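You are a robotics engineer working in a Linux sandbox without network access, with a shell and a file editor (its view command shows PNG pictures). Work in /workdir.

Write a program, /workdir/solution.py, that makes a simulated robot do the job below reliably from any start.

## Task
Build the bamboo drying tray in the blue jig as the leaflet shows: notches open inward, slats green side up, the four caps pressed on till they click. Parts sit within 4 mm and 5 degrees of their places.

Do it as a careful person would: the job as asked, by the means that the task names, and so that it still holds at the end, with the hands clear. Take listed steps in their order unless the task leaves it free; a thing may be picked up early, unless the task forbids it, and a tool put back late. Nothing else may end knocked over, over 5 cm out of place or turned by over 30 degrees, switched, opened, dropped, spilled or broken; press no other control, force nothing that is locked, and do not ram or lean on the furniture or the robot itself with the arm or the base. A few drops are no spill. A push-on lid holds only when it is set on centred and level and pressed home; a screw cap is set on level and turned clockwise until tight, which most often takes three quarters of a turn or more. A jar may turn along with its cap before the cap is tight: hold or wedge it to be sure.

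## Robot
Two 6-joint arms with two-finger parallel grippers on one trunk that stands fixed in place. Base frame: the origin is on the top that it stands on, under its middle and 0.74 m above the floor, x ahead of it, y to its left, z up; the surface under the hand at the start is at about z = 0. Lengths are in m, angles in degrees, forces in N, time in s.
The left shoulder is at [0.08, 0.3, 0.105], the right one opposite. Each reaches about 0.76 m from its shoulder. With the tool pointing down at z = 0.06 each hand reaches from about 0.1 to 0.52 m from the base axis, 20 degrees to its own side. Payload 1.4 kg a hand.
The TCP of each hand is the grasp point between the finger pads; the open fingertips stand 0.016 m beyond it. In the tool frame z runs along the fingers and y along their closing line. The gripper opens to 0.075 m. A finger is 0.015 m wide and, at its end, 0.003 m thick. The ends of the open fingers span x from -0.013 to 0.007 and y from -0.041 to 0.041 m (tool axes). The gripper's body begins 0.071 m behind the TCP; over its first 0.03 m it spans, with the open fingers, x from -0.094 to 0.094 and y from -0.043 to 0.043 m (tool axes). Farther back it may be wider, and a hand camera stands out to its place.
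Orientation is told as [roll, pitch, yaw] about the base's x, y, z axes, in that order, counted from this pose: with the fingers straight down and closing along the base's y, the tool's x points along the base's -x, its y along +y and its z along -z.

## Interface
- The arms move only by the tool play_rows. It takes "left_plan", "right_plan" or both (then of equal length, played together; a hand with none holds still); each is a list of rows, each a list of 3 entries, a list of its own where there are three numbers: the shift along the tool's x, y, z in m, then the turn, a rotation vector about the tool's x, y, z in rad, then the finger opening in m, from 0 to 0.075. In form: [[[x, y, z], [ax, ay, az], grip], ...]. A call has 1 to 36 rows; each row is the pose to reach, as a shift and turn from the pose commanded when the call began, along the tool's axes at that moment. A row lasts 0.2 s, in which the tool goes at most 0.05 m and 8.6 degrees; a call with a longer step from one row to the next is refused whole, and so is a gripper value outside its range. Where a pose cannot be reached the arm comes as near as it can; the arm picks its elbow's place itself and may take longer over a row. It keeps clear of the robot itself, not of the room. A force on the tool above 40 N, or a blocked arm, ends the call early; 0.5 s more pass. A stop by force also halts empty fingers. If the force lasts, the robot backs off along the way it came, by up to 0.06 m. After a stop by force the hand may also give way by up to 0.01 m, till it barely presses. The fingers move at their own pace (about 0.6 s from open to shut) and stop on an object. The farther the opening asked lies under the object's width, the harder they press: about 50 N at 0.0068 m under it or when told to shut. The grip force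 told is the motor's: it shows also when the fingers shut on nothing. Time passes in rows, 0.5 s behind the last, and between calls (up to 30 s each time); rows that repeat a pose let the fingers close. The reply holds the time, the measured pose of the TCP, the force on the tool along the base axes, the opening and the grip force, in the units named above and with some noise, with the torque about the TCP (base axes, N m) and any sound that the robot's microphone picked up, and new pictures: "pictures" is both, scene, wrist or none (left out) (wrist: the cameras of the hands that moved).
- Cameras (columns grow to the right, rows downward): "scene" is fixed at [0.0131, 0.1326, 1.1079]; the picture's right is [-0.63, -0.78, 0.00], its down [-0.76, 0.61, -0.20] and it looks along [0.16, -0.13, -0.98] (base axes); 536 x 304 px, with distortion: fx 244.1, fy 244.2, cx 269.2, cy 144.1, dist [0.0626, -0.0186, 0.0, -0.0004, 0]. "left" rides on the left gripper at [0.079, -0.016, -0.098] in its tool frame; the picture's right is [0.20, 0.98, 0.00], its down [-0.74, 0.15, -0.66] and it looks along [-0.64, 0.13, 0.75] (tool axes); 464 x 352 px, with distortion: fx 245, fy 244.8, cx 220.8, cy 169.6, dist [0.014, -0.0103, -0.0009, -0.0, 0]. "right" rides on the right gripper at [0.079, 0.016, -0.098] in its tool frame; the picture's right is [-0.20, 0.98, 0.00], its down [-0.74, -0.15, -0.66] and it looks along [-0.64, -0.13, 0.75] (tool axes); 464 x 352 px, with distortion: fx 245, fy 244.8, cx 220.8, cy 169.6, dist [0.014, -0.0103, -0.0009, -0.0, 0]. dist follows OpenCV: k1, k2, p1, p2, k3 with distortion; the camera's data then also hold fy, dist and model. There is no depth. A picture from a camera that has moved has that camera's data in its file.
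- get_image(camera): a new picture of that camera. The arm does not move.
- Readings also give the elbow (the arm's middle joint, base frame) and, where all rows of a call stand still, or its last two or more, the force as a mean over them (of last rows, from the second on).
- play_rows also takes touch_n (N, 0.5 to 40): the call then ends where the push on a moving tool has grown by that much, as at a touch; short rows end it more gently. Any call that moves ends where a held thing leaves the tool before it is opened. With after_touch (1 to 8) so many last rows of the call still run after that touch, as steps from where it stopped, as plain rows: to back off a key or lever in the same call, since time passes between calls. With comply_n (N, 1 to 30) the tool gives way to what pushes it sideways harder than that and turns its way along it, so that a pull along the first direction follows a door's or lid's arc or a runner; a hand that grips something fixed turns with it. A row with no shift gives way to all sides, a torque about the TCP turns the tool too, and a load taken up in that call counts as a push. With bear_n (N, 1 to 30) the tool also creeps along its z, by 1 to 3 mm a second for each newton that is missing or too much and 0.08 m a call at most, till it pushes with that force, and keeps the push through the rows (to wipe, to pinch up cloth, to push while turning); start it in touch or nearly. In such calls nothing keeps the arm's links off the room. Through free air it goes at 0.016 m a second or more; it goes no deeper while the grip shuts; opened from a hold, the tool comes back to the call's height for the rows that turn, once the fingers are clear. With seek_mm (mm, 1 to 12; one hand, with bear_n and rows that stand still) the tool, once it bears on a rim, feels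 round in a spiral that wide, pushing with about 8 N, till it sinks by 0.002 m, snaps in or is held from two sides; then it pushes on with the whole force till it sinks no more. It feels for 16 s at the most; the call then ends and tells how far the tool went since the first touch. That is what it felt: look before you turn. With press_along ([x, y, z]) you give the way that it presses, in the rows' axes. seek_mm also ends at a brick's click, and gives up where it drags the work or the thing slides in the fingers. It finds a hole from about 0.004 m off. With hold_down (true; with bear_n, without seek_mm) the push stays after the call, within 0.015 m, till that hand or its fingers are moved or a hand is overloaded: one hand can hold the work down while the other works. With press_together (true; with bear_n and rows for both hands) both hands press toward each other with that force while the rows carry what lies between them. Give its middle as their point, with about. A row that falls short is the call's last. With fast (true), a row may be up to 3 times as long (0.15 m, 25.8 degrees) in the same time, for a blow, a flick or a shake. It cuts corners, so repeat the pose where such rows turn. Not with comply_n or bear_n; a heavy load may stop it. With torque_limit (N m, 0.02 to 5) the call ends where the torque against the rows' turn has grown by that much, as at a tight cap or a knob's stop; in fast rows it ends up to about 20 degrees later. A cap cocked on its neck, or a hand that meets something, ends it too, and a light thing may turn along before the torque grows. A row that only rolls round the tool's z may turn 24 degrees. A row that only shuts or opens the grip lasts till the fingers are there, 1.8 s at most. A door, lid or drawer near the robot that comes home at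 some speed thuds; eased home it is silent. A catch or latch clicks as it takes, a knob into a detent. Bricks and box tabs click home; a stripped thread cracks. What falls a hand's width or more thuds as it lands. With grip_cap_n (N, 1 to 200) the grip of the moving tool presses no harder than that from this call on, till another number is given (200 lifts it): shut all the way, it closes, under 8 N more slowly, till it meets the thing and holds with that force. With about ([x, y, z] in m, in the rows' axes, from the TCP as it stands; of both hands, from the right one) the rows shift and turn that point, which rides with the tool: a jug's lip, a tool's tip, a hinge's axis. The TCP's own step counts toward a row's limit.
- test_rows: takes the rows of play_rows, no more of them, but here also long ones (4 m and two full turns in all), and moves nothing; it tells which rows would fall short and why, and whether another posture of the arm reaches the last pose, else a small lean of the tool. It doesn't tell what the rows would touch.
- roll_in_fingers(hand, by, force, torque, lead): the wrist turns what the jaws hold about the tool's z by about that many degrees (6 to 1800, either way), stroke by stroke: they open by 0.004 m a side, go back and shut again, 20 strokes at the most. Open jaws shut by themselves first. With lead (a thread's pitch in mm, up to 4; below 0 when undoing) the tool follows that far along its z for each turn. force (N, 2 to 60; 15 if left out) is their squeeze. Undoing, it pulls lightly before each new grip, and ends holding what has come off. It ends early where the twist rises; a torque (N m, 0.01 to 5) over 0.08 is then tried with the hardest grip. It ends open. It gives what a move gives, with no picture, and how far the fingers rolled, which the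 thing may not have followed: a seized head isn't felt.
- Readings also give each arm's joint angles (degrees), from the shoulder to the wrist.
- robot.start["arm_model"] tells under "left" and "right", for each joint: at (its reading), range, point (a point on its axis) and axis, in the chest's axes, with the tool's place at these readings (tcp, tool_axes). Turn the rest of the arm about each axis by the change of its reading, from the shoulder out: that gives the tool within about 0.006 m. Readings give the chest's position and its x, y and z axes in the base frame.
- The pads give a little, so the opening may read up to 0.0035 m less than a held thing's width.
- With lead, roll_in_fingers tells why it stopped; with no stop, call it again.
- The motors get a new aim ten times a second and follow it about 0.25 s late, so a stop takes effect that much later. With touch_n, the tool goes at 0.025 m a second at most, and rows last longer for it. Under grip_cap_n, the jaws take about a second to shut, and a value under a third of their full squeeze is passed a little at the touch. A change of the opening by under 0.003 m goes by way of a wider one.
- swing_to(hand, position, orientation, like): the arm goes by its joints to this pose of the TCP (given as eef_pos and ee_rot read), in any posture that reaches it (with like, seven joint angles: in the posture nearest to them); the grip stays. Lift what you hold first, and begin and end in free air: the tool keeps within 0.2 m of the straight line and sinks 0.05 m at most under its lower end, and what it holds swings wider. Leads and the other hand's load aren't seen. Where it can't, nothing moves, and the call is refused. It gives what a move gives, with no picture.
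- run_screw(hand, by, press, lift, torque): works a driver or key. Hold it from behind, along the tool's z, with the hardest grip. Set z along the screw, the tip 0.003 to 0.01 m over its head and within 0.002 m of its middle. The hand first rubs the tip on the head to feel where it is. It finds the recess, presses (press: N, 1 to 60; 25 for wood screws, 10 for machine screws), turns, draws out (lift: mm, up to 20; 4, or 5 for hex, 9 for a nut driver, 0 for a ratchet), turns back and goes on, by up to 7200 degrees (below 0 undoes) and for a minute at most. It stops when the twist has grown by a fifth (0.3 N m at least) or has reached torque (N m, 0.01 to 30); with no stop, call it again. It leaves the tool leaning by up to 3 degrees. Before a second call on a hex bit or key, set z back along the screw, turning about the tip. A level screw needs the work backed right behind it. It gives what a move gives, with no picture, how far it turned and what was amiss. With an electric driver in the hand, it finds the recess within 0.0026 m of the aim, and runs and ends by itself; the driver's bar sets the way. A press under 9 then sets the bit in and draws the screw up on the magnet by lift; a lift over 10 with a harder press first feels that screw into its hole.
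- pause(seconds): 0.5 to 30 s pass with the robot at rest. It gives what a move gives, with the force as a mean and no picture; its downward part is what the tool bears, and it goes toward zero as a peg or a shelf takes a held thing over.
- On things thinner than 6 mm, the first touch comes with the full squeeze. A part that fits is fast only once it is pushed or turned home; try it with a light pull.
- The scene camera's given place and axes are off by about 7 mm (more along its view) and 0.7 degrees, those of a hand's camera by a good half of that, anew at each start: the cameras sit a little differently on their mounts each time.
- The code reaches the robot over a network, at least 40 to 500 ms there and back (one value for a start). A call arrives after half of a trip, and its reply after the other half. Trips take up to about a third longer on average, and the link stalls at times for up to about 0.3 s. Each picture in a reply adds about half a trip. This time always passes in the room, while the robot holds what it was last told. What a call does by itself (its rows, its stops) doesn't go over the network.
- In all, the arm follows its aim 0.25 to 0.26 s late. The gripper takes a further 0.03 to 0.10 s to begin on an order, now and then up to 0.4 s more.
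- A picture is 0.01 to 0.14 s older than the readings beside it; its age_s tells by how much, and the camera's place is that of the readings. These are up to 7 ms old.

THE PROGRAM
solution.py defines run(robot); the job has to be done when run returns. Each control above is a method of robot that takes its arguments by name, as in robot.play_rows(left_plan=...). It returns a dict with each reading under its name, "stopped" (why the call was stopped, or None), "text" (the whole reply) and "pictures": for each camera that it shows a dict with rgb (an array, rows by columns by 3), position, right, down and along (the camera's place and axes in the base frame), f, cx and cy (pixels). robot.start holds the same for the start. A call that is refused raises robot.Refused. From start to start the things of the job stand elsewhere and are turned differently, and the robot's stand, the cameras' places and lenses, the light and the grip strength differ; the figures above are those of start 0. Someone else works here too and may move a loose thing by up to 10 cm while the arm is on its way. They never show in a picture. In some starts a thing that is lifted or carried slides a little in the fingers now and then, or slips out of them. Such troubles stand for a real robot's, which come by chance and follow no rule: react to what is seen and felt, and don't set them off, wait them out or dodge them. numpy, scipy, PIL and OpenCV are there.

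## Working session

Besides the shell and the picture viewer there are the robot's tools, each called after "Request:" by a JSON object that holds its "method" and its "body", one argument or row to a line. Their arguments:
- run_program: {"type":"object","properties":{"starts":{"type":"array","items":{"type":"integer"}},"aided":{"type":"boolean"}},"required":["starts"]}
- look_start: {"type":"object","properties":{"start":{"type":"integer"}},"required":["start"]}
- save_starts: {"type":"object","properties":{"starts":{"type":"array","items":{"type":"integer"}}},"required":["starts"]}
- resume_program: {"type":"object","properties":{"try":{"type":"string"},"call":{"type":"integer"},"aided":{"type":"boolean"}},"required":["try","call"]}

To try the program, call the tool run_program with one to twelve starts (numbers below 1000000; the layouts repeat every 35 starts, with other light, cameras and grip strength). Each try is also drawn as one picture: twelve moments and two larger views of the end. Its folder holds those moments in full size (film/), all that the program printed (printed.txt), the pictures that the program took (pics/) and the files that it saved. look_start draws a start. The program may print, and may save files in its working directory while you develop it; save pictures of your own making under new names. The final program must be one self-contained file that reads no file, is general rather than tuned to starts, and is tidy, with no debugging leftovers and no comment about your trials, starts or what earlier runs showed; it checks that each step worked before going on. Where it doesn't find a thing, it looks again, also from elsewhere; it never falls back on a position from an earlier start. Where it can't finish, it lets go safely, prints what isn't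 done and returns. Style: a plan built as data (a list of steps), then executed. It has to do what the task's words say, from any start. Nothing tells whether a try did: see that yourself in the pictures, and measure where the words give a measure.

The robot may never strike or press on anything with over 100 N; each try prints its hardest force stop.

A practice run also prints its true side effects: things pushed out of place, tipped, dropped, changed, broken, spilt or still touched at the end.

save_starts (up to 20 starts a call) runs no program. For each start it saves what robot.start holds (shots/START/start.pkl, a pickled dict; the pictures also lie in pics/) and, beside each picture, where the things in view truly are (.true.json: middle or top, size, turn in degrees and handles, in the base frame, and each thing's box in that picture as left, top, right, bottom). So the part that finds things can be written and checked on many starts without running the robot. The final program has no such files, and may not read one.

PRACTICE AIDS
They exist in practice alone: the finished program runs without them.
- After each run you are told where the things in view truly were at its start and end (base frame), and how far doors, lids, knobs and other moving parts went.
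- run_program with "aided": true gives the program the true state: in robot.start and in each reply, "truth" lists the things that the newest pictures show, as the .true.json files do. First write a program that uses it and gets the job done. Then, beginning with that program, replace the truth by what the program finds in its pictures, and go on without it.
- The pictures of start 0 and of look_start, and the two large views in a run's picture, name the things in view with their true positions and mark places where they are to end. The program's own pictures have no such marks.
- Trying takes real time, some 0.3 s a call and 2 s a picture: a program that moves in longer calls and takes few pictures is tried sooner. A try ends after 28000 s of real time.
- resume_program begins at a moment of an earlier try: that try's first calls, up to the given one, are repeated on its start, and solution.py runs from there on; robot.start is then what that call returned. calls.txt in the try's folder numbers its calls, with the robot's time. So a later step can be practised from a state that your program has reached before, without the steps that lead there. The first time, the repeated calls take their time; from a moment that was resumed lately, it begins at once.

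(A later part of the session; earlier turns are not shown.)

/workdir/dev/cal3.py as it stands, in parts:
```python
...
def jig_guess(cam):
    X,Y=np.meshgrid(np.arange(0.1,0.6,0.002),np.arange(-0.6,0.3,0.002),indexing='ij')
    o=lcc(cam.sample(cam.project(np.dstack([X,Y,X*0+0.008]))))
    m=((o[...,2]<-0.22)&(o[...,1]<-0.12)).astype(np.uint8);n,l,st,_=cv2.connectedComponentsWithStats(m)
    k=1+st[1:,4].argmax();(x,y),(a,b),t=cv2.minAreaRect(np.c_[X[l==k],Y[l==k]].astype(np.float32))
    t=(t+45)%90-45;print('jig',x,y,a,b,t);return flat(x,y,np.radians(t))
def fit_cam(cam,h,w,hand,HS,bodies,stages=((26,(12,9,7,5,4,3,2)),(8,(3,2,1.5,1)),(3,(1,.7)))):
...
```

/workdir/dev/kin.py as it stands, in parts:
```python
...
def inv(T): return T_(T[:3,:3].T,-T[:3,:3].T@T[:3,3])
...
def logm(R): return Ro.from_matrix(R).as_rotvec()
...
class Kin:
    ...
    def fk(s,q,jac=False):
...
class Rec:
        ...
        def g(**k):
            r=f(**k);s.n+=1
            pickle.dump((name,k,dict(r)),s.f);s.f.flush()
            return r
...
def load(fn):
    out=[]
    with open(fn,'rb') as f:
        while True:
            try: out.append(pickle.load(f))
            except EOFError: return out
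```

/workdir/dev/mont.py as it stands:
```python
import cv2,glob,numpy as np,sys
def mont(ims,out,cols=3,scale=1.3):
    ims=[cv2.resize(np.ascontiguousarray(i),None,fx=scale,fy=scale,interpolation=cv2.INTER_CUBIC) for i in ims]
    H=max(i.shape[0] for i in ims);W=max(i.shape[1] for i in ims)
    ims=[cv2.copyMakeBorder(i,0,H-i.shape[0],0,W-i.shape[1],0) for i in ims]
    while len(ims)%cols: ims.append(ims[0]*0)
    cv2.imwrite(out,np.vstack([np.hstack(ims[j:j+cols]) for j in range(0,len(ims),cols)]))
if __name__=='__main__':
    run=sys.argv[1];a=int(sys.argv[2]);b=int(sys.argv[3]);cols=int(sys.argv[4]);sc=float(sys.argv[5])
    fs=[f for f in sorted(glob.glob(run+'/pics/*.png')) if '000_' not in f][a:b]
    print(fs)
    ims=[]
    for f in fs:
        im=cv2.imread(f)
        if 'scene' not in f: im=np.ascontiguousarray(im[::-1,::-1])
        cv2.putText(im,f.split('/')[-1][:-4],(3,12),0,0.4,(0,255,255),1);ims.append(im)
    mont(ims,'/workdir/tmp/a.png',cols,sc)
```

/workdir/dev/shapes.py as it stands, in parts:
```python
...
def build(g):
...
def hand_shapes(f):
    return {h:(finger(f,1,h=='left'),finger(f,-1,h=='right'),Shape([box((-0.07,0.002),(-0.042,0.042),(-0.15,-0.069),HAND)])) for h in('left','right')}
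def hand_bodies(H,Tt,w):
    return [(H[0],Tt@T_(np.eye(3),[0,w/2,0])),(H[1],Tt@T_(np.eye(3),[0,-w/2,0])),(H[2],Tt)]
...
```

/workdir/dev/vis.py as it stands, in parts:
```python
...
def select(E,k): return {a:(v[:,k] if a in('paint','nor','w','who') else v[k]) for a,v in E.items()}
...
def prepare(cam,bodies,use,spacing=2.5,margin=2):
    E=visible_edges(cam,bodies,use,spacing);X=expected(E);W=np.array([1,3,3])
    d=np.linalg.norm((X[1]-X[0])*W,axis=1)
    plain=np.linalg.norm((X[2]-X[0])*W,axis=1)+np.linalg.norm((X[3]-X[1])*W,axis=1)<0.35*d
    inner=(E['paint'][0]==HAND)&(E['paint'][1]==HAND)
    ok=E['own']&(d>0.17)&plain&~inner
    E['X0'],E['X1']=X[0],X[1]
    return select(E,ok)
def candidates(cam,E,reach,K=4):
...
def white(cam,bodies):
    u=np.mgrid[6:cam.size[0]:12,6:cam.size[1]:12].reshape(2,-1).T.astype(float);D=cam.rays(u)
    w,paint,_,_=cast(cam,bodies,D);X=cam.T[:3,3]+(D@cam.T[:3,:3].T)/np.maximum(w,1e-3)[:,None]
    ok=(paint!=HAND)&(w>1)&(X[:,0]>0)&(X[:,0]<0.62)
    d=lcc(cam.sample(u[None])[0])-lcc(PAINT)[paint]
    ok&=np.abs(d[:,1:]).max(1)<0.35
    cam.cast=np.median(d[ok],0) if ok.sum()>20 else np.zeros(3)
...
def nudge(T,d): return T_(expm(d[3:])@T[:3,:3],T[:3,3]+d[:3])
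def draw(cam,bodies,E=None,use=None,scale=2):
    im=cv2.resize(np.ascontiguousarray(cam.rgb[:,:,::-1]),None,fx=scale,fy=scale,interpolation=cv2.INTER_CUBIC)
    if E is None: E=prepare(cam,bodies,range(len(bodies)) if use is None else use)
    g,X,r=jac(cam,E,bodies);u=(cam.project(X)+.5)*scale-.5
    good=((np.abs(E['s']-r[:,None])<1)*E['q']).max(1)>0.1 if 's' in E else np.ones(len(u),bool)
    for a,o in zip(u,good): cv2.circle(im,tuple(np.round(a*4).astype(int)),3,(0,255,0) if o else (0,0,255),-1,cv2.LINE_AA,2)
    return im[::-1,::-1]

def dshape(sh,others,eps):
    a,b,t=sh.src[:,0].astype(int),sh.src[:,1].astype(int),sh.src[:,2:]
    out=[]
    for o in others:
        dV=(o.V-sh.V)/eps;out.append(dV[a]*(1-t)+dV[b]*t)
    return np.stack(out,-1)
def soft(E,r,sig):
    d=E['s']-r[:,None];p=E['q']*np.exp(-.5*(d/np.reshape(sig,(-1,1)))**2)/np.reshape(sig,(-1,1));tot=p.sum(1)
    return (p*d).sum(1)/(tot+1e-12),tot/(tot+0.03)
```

View /workdir/tmp/a.png

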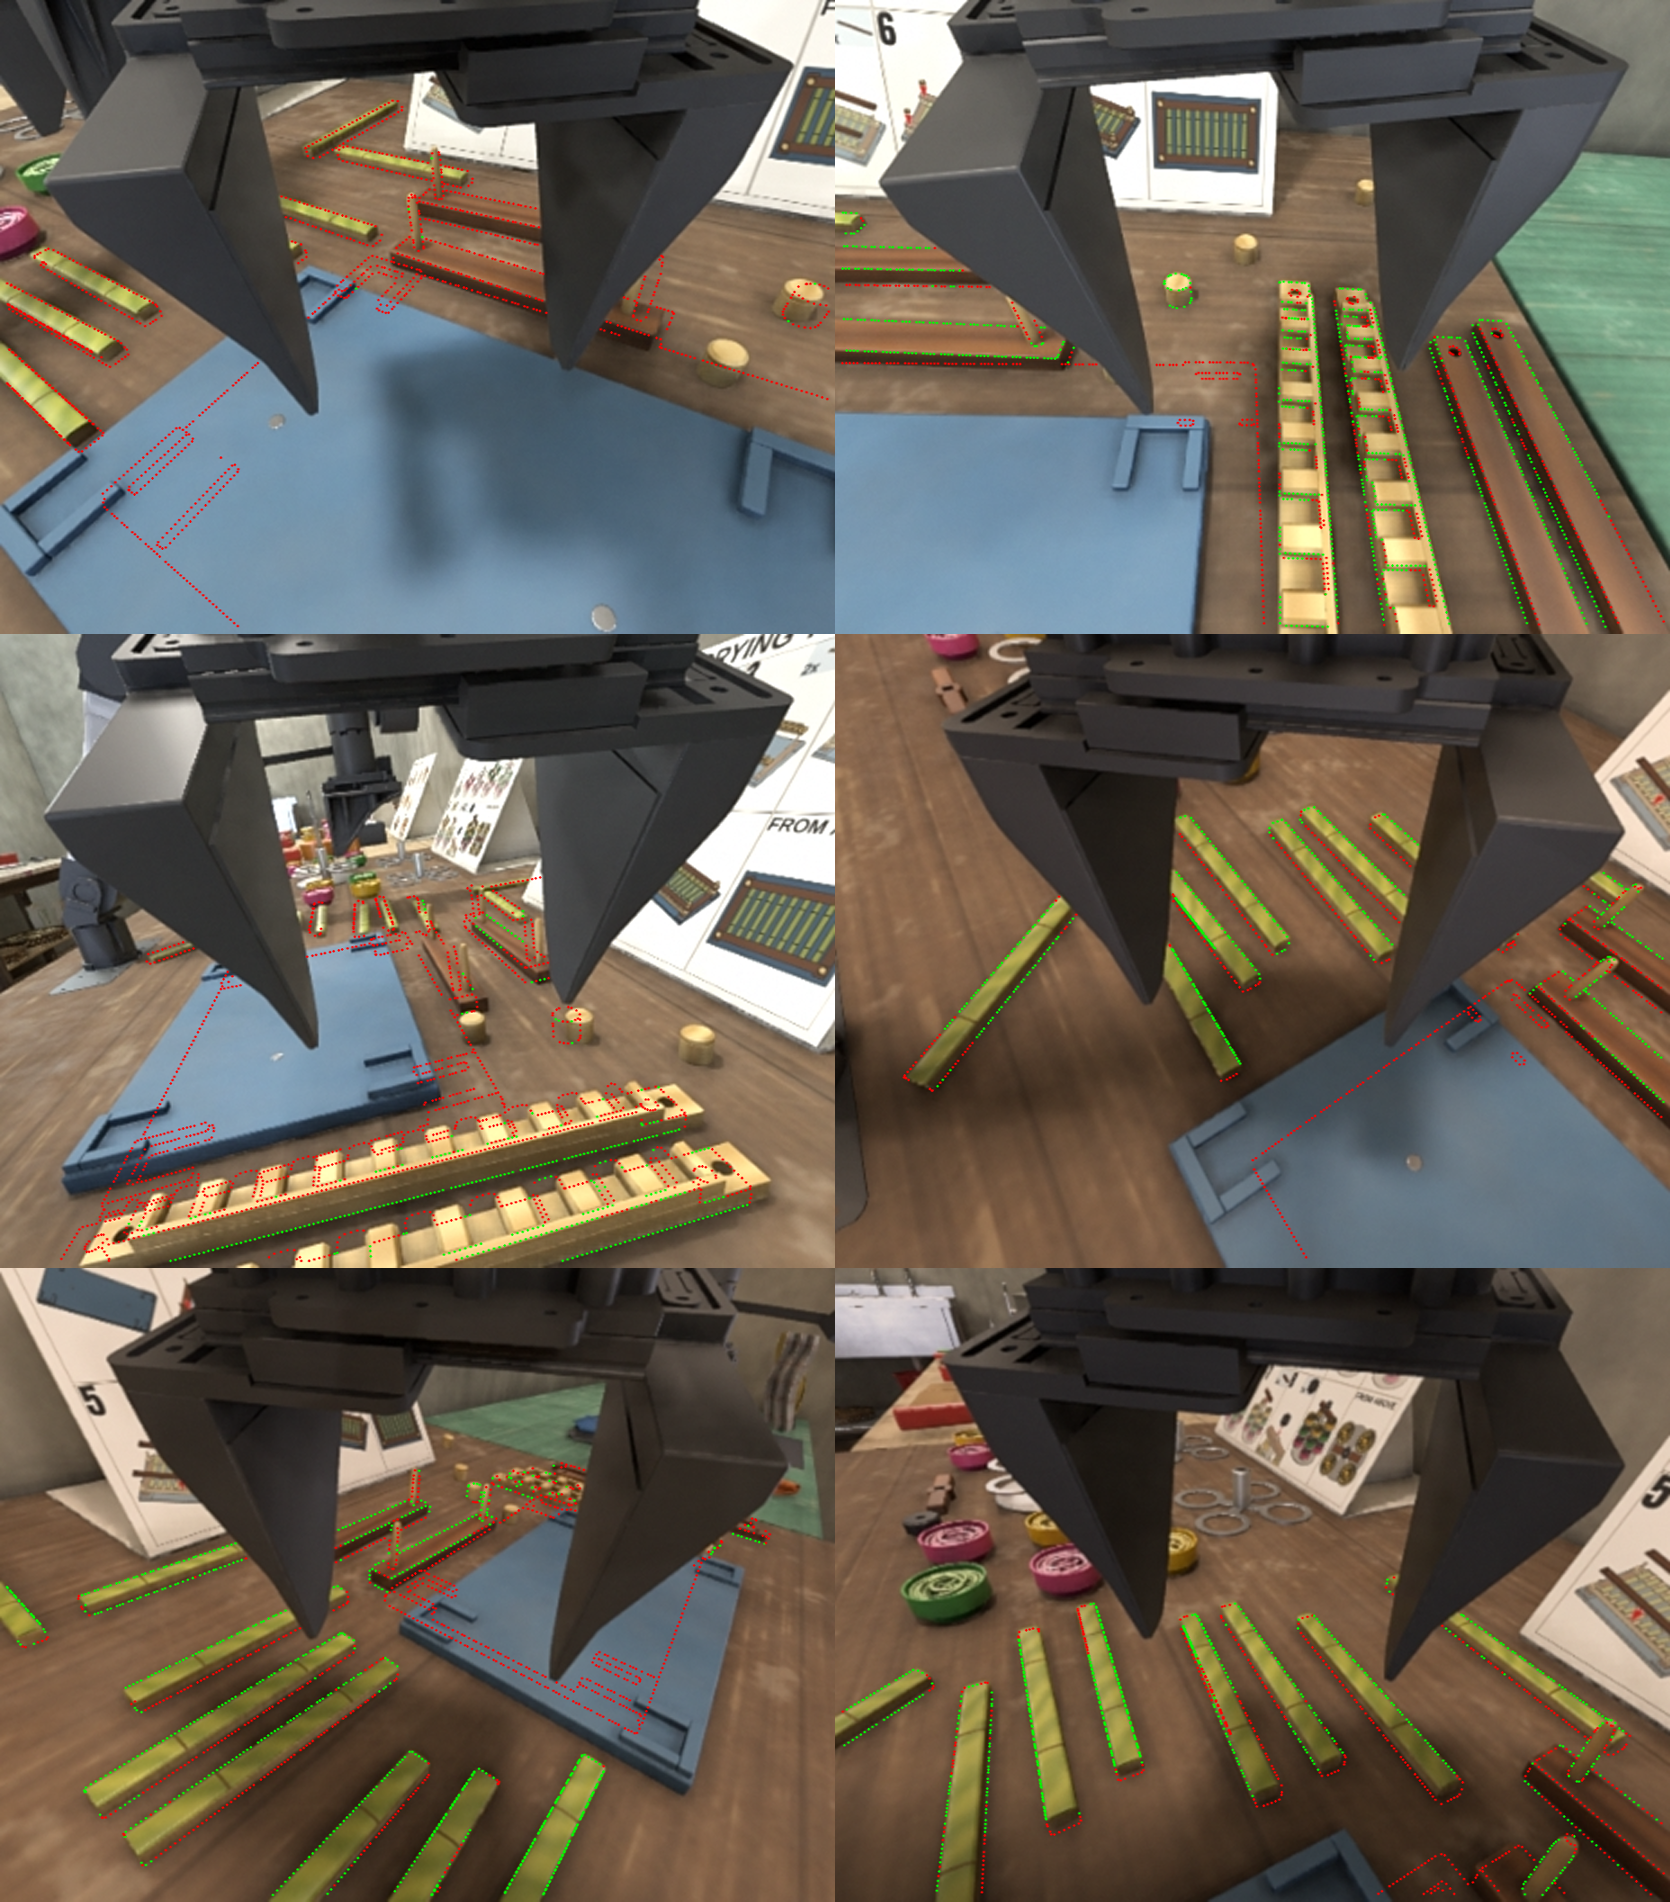

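```bash
cd /workdir/dev; sed -i 's/    m=((o\[...,2\]<-0.22)&(o\[...,1\]<-0.12))/    o=o-np.median(o.reshape(-1,3),0);m=((o[...,2]<-0.3)\&(o[...,1]<-0.25))/' cal3.py
cat > cal4.py <<'E'
from cal3 import *
def armJ(K,q):
    T,Jm,P,A=K.fk(q,True);return T,P,A
def joints(v): return np.radians(np.array(v['r'][v['h']+'_joint angles'])[J])
def err(cam): return np.r_[cam.T[:3,3]-cam.read[:3,3],logm(cam.T[:3,:3]@cam.read[:3,:3].T)]
def design(K,v):
    q=joints(v);T,P,A=armJ(K,q);c=v['cam'].read[:3,3];R=T[:3,:3]
    Jc=np.vstack([np.cross(A,c-P).T,A.T])
    return np.hstack([Jc,np.kron(np.eye(2),R)])
def reinit(d,S,HS):
    for h in('left','right'):
        K=Kin(d['start'],h);V=[v for v in d['views'] if v['h']==h];A=np.array([design(K,v) for v in V]);y=np.array([err(v['cam']) for v in V])
        W=1/np.array([.002]*3+[.01]*3);w=np.array([(v['score'] or 0)**4 for v in V]);w/=w.max();w0=w.copy()
        for _ in range(10):
            Aw=(A*W[:,None]*np.sqrt(w)[:,None,None]).reshape(-1,12);x=np.linalg.solve(Aw.T@Aw+np.diag(1/np.array([.04]*6+[.004]*3+[.007]*3)**2),Aw.T@(y*W*np.sqrt(w)[:,None]).ravel())
            r=np.linalg.norm((y-A@x)*W,axis=1);w=w0/(1+(r/3)**4)
        for v,a in zip(V,A):
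            cam=v['cam'];old=cam.T;cam.T=nudge(cam.read,a@x);B=[(S[k],T) for k,T in d['tb']]
            v['score']=fit_cam(cam,h,.075,d['hand'][h],HS,B,((12,(5,4,3,2)),(5,(2,1.5,1)),(3,(1,.7))))
def ba(data,g,HS,sig,reach,keys):
    S=build(g);O=[build({**g,k:g[k]+1e-5}) for k in keys];n=len(keys)
    DS={k:dshape(S[k],[o[k] for o in O],1e-5) if n else np.zeros((len(S[k].rows),3,0)) for k in S}
    nb=17*3;N=n+nb*len(data);Hs=np.zeros((N,N));b=np.zeros(N);Hs[:n,:n]=np.eye(n)/0.002**2;back=[];res=[]
    for di,d in enumerate(data.values()):
        d.setdefault('tb0',list(d['tb']));o=n+di*nb;idx=np.r_[np.arange(n),o+np.arange(nb)]
        for j,((k,T),(_,T0)) in enumerate(zip(d['tb'],d['tb0'])):
            p=1/np.array([.03,.03,.1] if k=='jig' else [.00003,.00003,.001])**2;i=o+3*j+np.arange(3)
            Hs[i,i]+=p;b[i]-=p*np.r_[T[:2,3]-T0[:2,3],logm(T[:3,:3]@T0[:3,:3].T)[2]]
        for v in d['views']:
            if (v['score'] or 0)<0.35: continue
            cam=v['cam'];h=v['h'];B=[(S[k],T) for k,T in d['tb']]+hand_bodies(HS[h],cam.T@d['hand'][h],.075);white(cam,B)
            E=prepare(cam,B,range(17),3);E=select(E,(E['paint']!=HAND).all(0)&(E['z']<0.4)&(E['P'][:,2]>1e-4));E=candidates(cam,E,reach);v['E']=E
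            if len(E['u'])<30: continue
            gr,X,r=jac(cam,E,B);e,wt=soft(E,r,sig);res.append((np.sqrt((wt*e*e).sum()/wt.sum()),wt.mean()));v['score']=wt.mean();wt=wt*0.2
            Ts=np.array([T for _,T in B])[E['body']];gl=np.einsum('ni,nij->nj',gr,Ts[:,:3,:3])
            ds=np.array([DS[d['tb'][b_][0]][r_] for b_,r_ in zip(E['body'],E['row'])]);Jb=np.zeros((len(e),17,3))
            Jb[np.arange(len(e)),E['body']]=np.c_[gr[:,:2],np.cross(X-Ts[:,:3,3],gr)[:,2]]
            Jm=np.c_[-gr,-np.cross(X-cam.T[:3,3],gr),np.einsum('ni,nik->nk',gl,ds),Jb.reshape(len(e),-1)]
            H=Jm.T*wt@Jm;u=Jm.T@(wt*e);H[:6,:6]+=np.diag(1/np.array([.005]*3+[.03]*3)**2);Ai=np.linalg.inv(H[:6,:6]);v['cov']=Ai
            back.append((cam,Ai,H[:6,6:],u[:6],idx));Hs[np.ix_(idx,idx)]+=H[6:,6:]-H[6:,:6]@Ai@H[:6,6:];b[idx]+=u[6:]-H[6:,:6]@Ai@u[:6]
    x=np.linalg.solve(Hs,b)
    for k,a in zip(keys,x): g[k]+=a
    for di,d in enumerate(data.values()):
        y=x[n+di*nb:][:nb].reshape(17,3);d['tb']=[(k,nudge(T,np.array([a[0],a[1],0,0,0,a[2]]))) for (k,T),a in zip(d['tb'],y)]
    for cam,Ai,Hx,u,idx in back: cam.T=nudge(cam.T,Ai@(u-Hx@x[idx]))
    print(len(res),np.mean(res,0).round(3),{k:round(float(g[k])*1000,2) for k in keys},flush=True)
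def show(d,g,HS,ids,sc=0.9):
    S=build(g);ims=[]
    for i in ids:
        v=d['views'][i];cam=v['cam'];B=[(S[a],T) for a,T in d['tb']];n=len(B);B+=hand_bodies(HS[v['h']],cam.T@d['hand'][v['h']],.075)
        ims.append(draw(cam,B,candidates(cam,prepare(cam,B,range(n)),3)))
    mont(ims,'../tmp/a.png',2,sc)
if __name__=='__main__':
    data=pickle.load(open('cal3.pkl','rb'));HS=hand_shapes(F);g=dict(G)
    data[13]['tb'][0]=('jig',jig_guess(Cam(data[13]['start']['pictures']['scene'])))
    for s,d in data.items():   # jig alone, cameras fixed
        S=build(g);V=sorted(d['views'],key=lambda v:-(v['score'] or 0))[:30]
        for reach,sig in((24,12),(24,8),(16,5),(8,3),(6,2)):
            H=np.eye(3);u=np.zeros(3)
            for v in V:
                cam=v['cam'];B=[(S['jig'],d['tb'][0][1])]+hand_bodies(HS[v['h']],cam.T@d['hand'][v['h']],.075)
                E=prepare(cam,B,[0],4);E=select(E,(E['paint']!=HAND).all(0)&(E['paint']==TABLE).any(0))
                if len(E['u'])<5: continue
                E=candidates(cam,E,reach);gr,X,r=jac(cam,E,B);e,wt=soft(E,r,sig);Jm=np.c_[gr[:,:2],np.cross(X-B[0][1][:3,3],gr)[:,2]];H+=Jm.T*wt@Jm;u+=Jm.T@(wt*e)
            a=np.linalg.solve(H,u);d['tb'][0]=('jig',nudge(d['tb'][0][1],np.array([a[0],a[1],0,0,0,a[2]])))
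        print(d['tb'][0][1].round(4));reinit(d,S,HS)
    keys=[k for k in g if k not in('wc',)]
    for sig in(2,2,1.5,1,1): ba(data,g,HS,sig,6,keys)
    pickle.dump((data,g),open('cal4.pkl','wb'));show(data[13],g,HS,(2,14,26,38))
E
time python3 cal4.py
```

```text
jig 0.33899998664855957 -0.003000006079673767 0.3059999942779541 0.2019999921321869 0.0
[[ 1.     -0.0028  0.      0.3331]
 [ 0.0028  1.      0.     -0.0064]
 [ 0.      0.      1.      0.    ]
 [ 0.      0.      0.      1.    ]]
[[ 1.     -0.004   0.      0.283 ]
 [ 0.004   1.      0.     -0.0549]
 [ 0.      0.      1.      0.    ]
 [ 0.      0.      0.      1.    ]]
[[ 1.      0.0013  0.      0.3334]
 [-0.0013  1.      0.     -0.0049]
 [ 0.      0.      1.      0.    ]
 [ 0.      0.      0.      1.    ]]
209 [0.935 0.606] {'rb': 9.56, 'rh': 18.34, 'wall': 4.06, 'pitch': 26.98, 'notch': 15.08, 'tend': 122.24, 'ch': 1.18, 'hole': 132.39, 'hr': 3.56, 'jx': 101.63, 'jy': 155.3, 'jz': 10.67, 'px': 91.37, 'pw': 12.59, 'ww': 8.22, 'wh': 6.11, 'wl': 31.3, 'bh': 14.35, 'pin': 73.06, 'pr': 2.97, 'pt': 2.16, 'ptz': 48.89, 'py': 132.51}
209 [0.697 0.626] {'rb': 9.62, 'rh': 18.29, 'wall': 4.74, 'pitch': 26.96, 'notch': 14.87, 'tend': 122.55, 'ch': 0.75, 'hole': 132.04, 'hr': 3.34, 'jx': 101.6, 'jy': 154.99, 'jz': 11.58, 'px': 91.41, 'pw': 12.44, 'ww': 8.21, 'wh': 6.31, 'wl': 31.02, 'bh': 14.06, 'pin': 72.33, 'pr': 2.89, 'pt': 2.3, 'ptz': 50.92, 'py': 132.23}
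209 [0.549 0.653] {'rb': 9.73, 'rh': 18.31, 'wall': 4.92, 'pitch': 26.97, 'notch': 14.54, 'tend': 122.7, 'ch': 1.24, 'hole': 131.9, 'hr': 3.47, 'jx': 101.64, 'jy': 154.92, 'jz': 11.8, 'px': 91.57, 'pw': 12.48, 'ww': 8.07, 'wh': 6.42, 'wl': 31.06, 'bh': 13.96, 'pin': 72.15, 'pr': 2.91, 'pt': 2.3, 'ptz': 52.03, 'py': 132.15}
209 [0.454 0.687] {'rb': 9.82, 'rh': 18.36, 'wall': 4.71, 'pitch': 26.99, 'notch': 14.48, 'tend': 122.83, 'ch': 1.64, 'hole': 131.96, 'hr': 3.73, 'jx': 101.67, 'jy': 154.93, 'jz': 11.9, 'px': 91.81, 'pw': 12.63, 'ww': 7.85, 'wh': 6.39, 'wl': 31.26, 'bh': 13.89, 'pin': 72.12, 'pr': 2.95, 'pt': 2.29, 'ptz': 52.17, 'py': 132.16}
209 [0.426 0.689] {'rb': 9.9, 'rh': 18.36, 'wall': 4.48, 'pitch': 27.0, 'notch': 14.42, 'tend': 122.92, 'ch': 1.78, 'hole': 131.96, 'hr': 3.83, 'jx': 101.66, 'jy': 154.93, 'jz': 11.96, 'px': 91.94, 'pw': 12.72, 'ww': 7.73, 'wh': 6.34, 'wl': 31.39, 'bh': 13.88, 'pin': 72.11, 'pr': 2.96, 'pt': 2.28, 'ptz': 52.21, 'py': 132.16}
real	3m28.251s
user	4m33.153s
sys	0m4.359s
```

View /workdir/tmp/a.png

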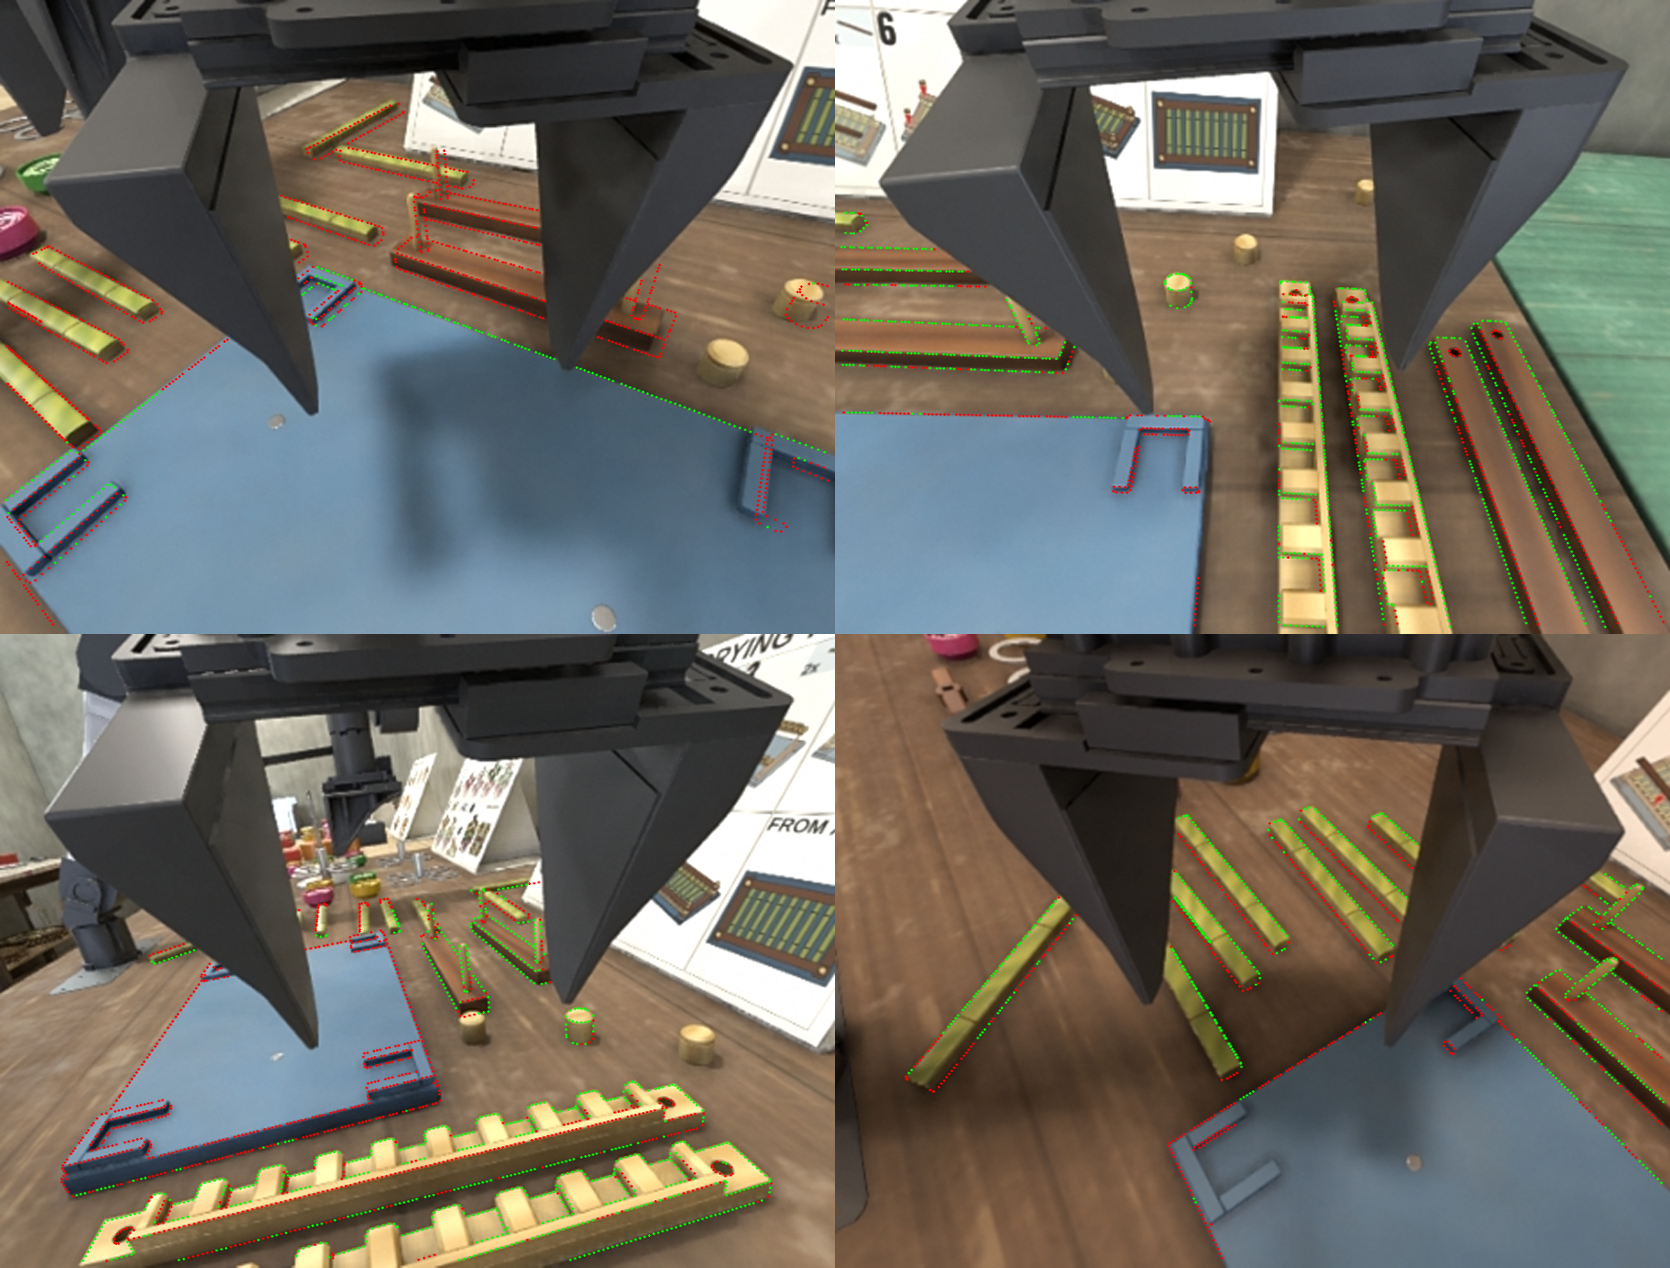

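```bash
cd /workdir; ls; wc -l dev/*.py; ls runs
```

```text
dev
pics
runs
shots
solution.py
start0
tmp
   28 dev/cal1.py
   49 dev/cal2.py
   45 dev/cal3.py
   69 dev/cal4.py
   64 dev/kin.py
   17 dev/mont.py
   24 dev/ov0.py
   15 dev/rect.py
   46 dev/shapes.py
  160 dev/vis.py
  517 total
002_start1
004_start1
005_start1
006_start1
006_start13
006_start4
```

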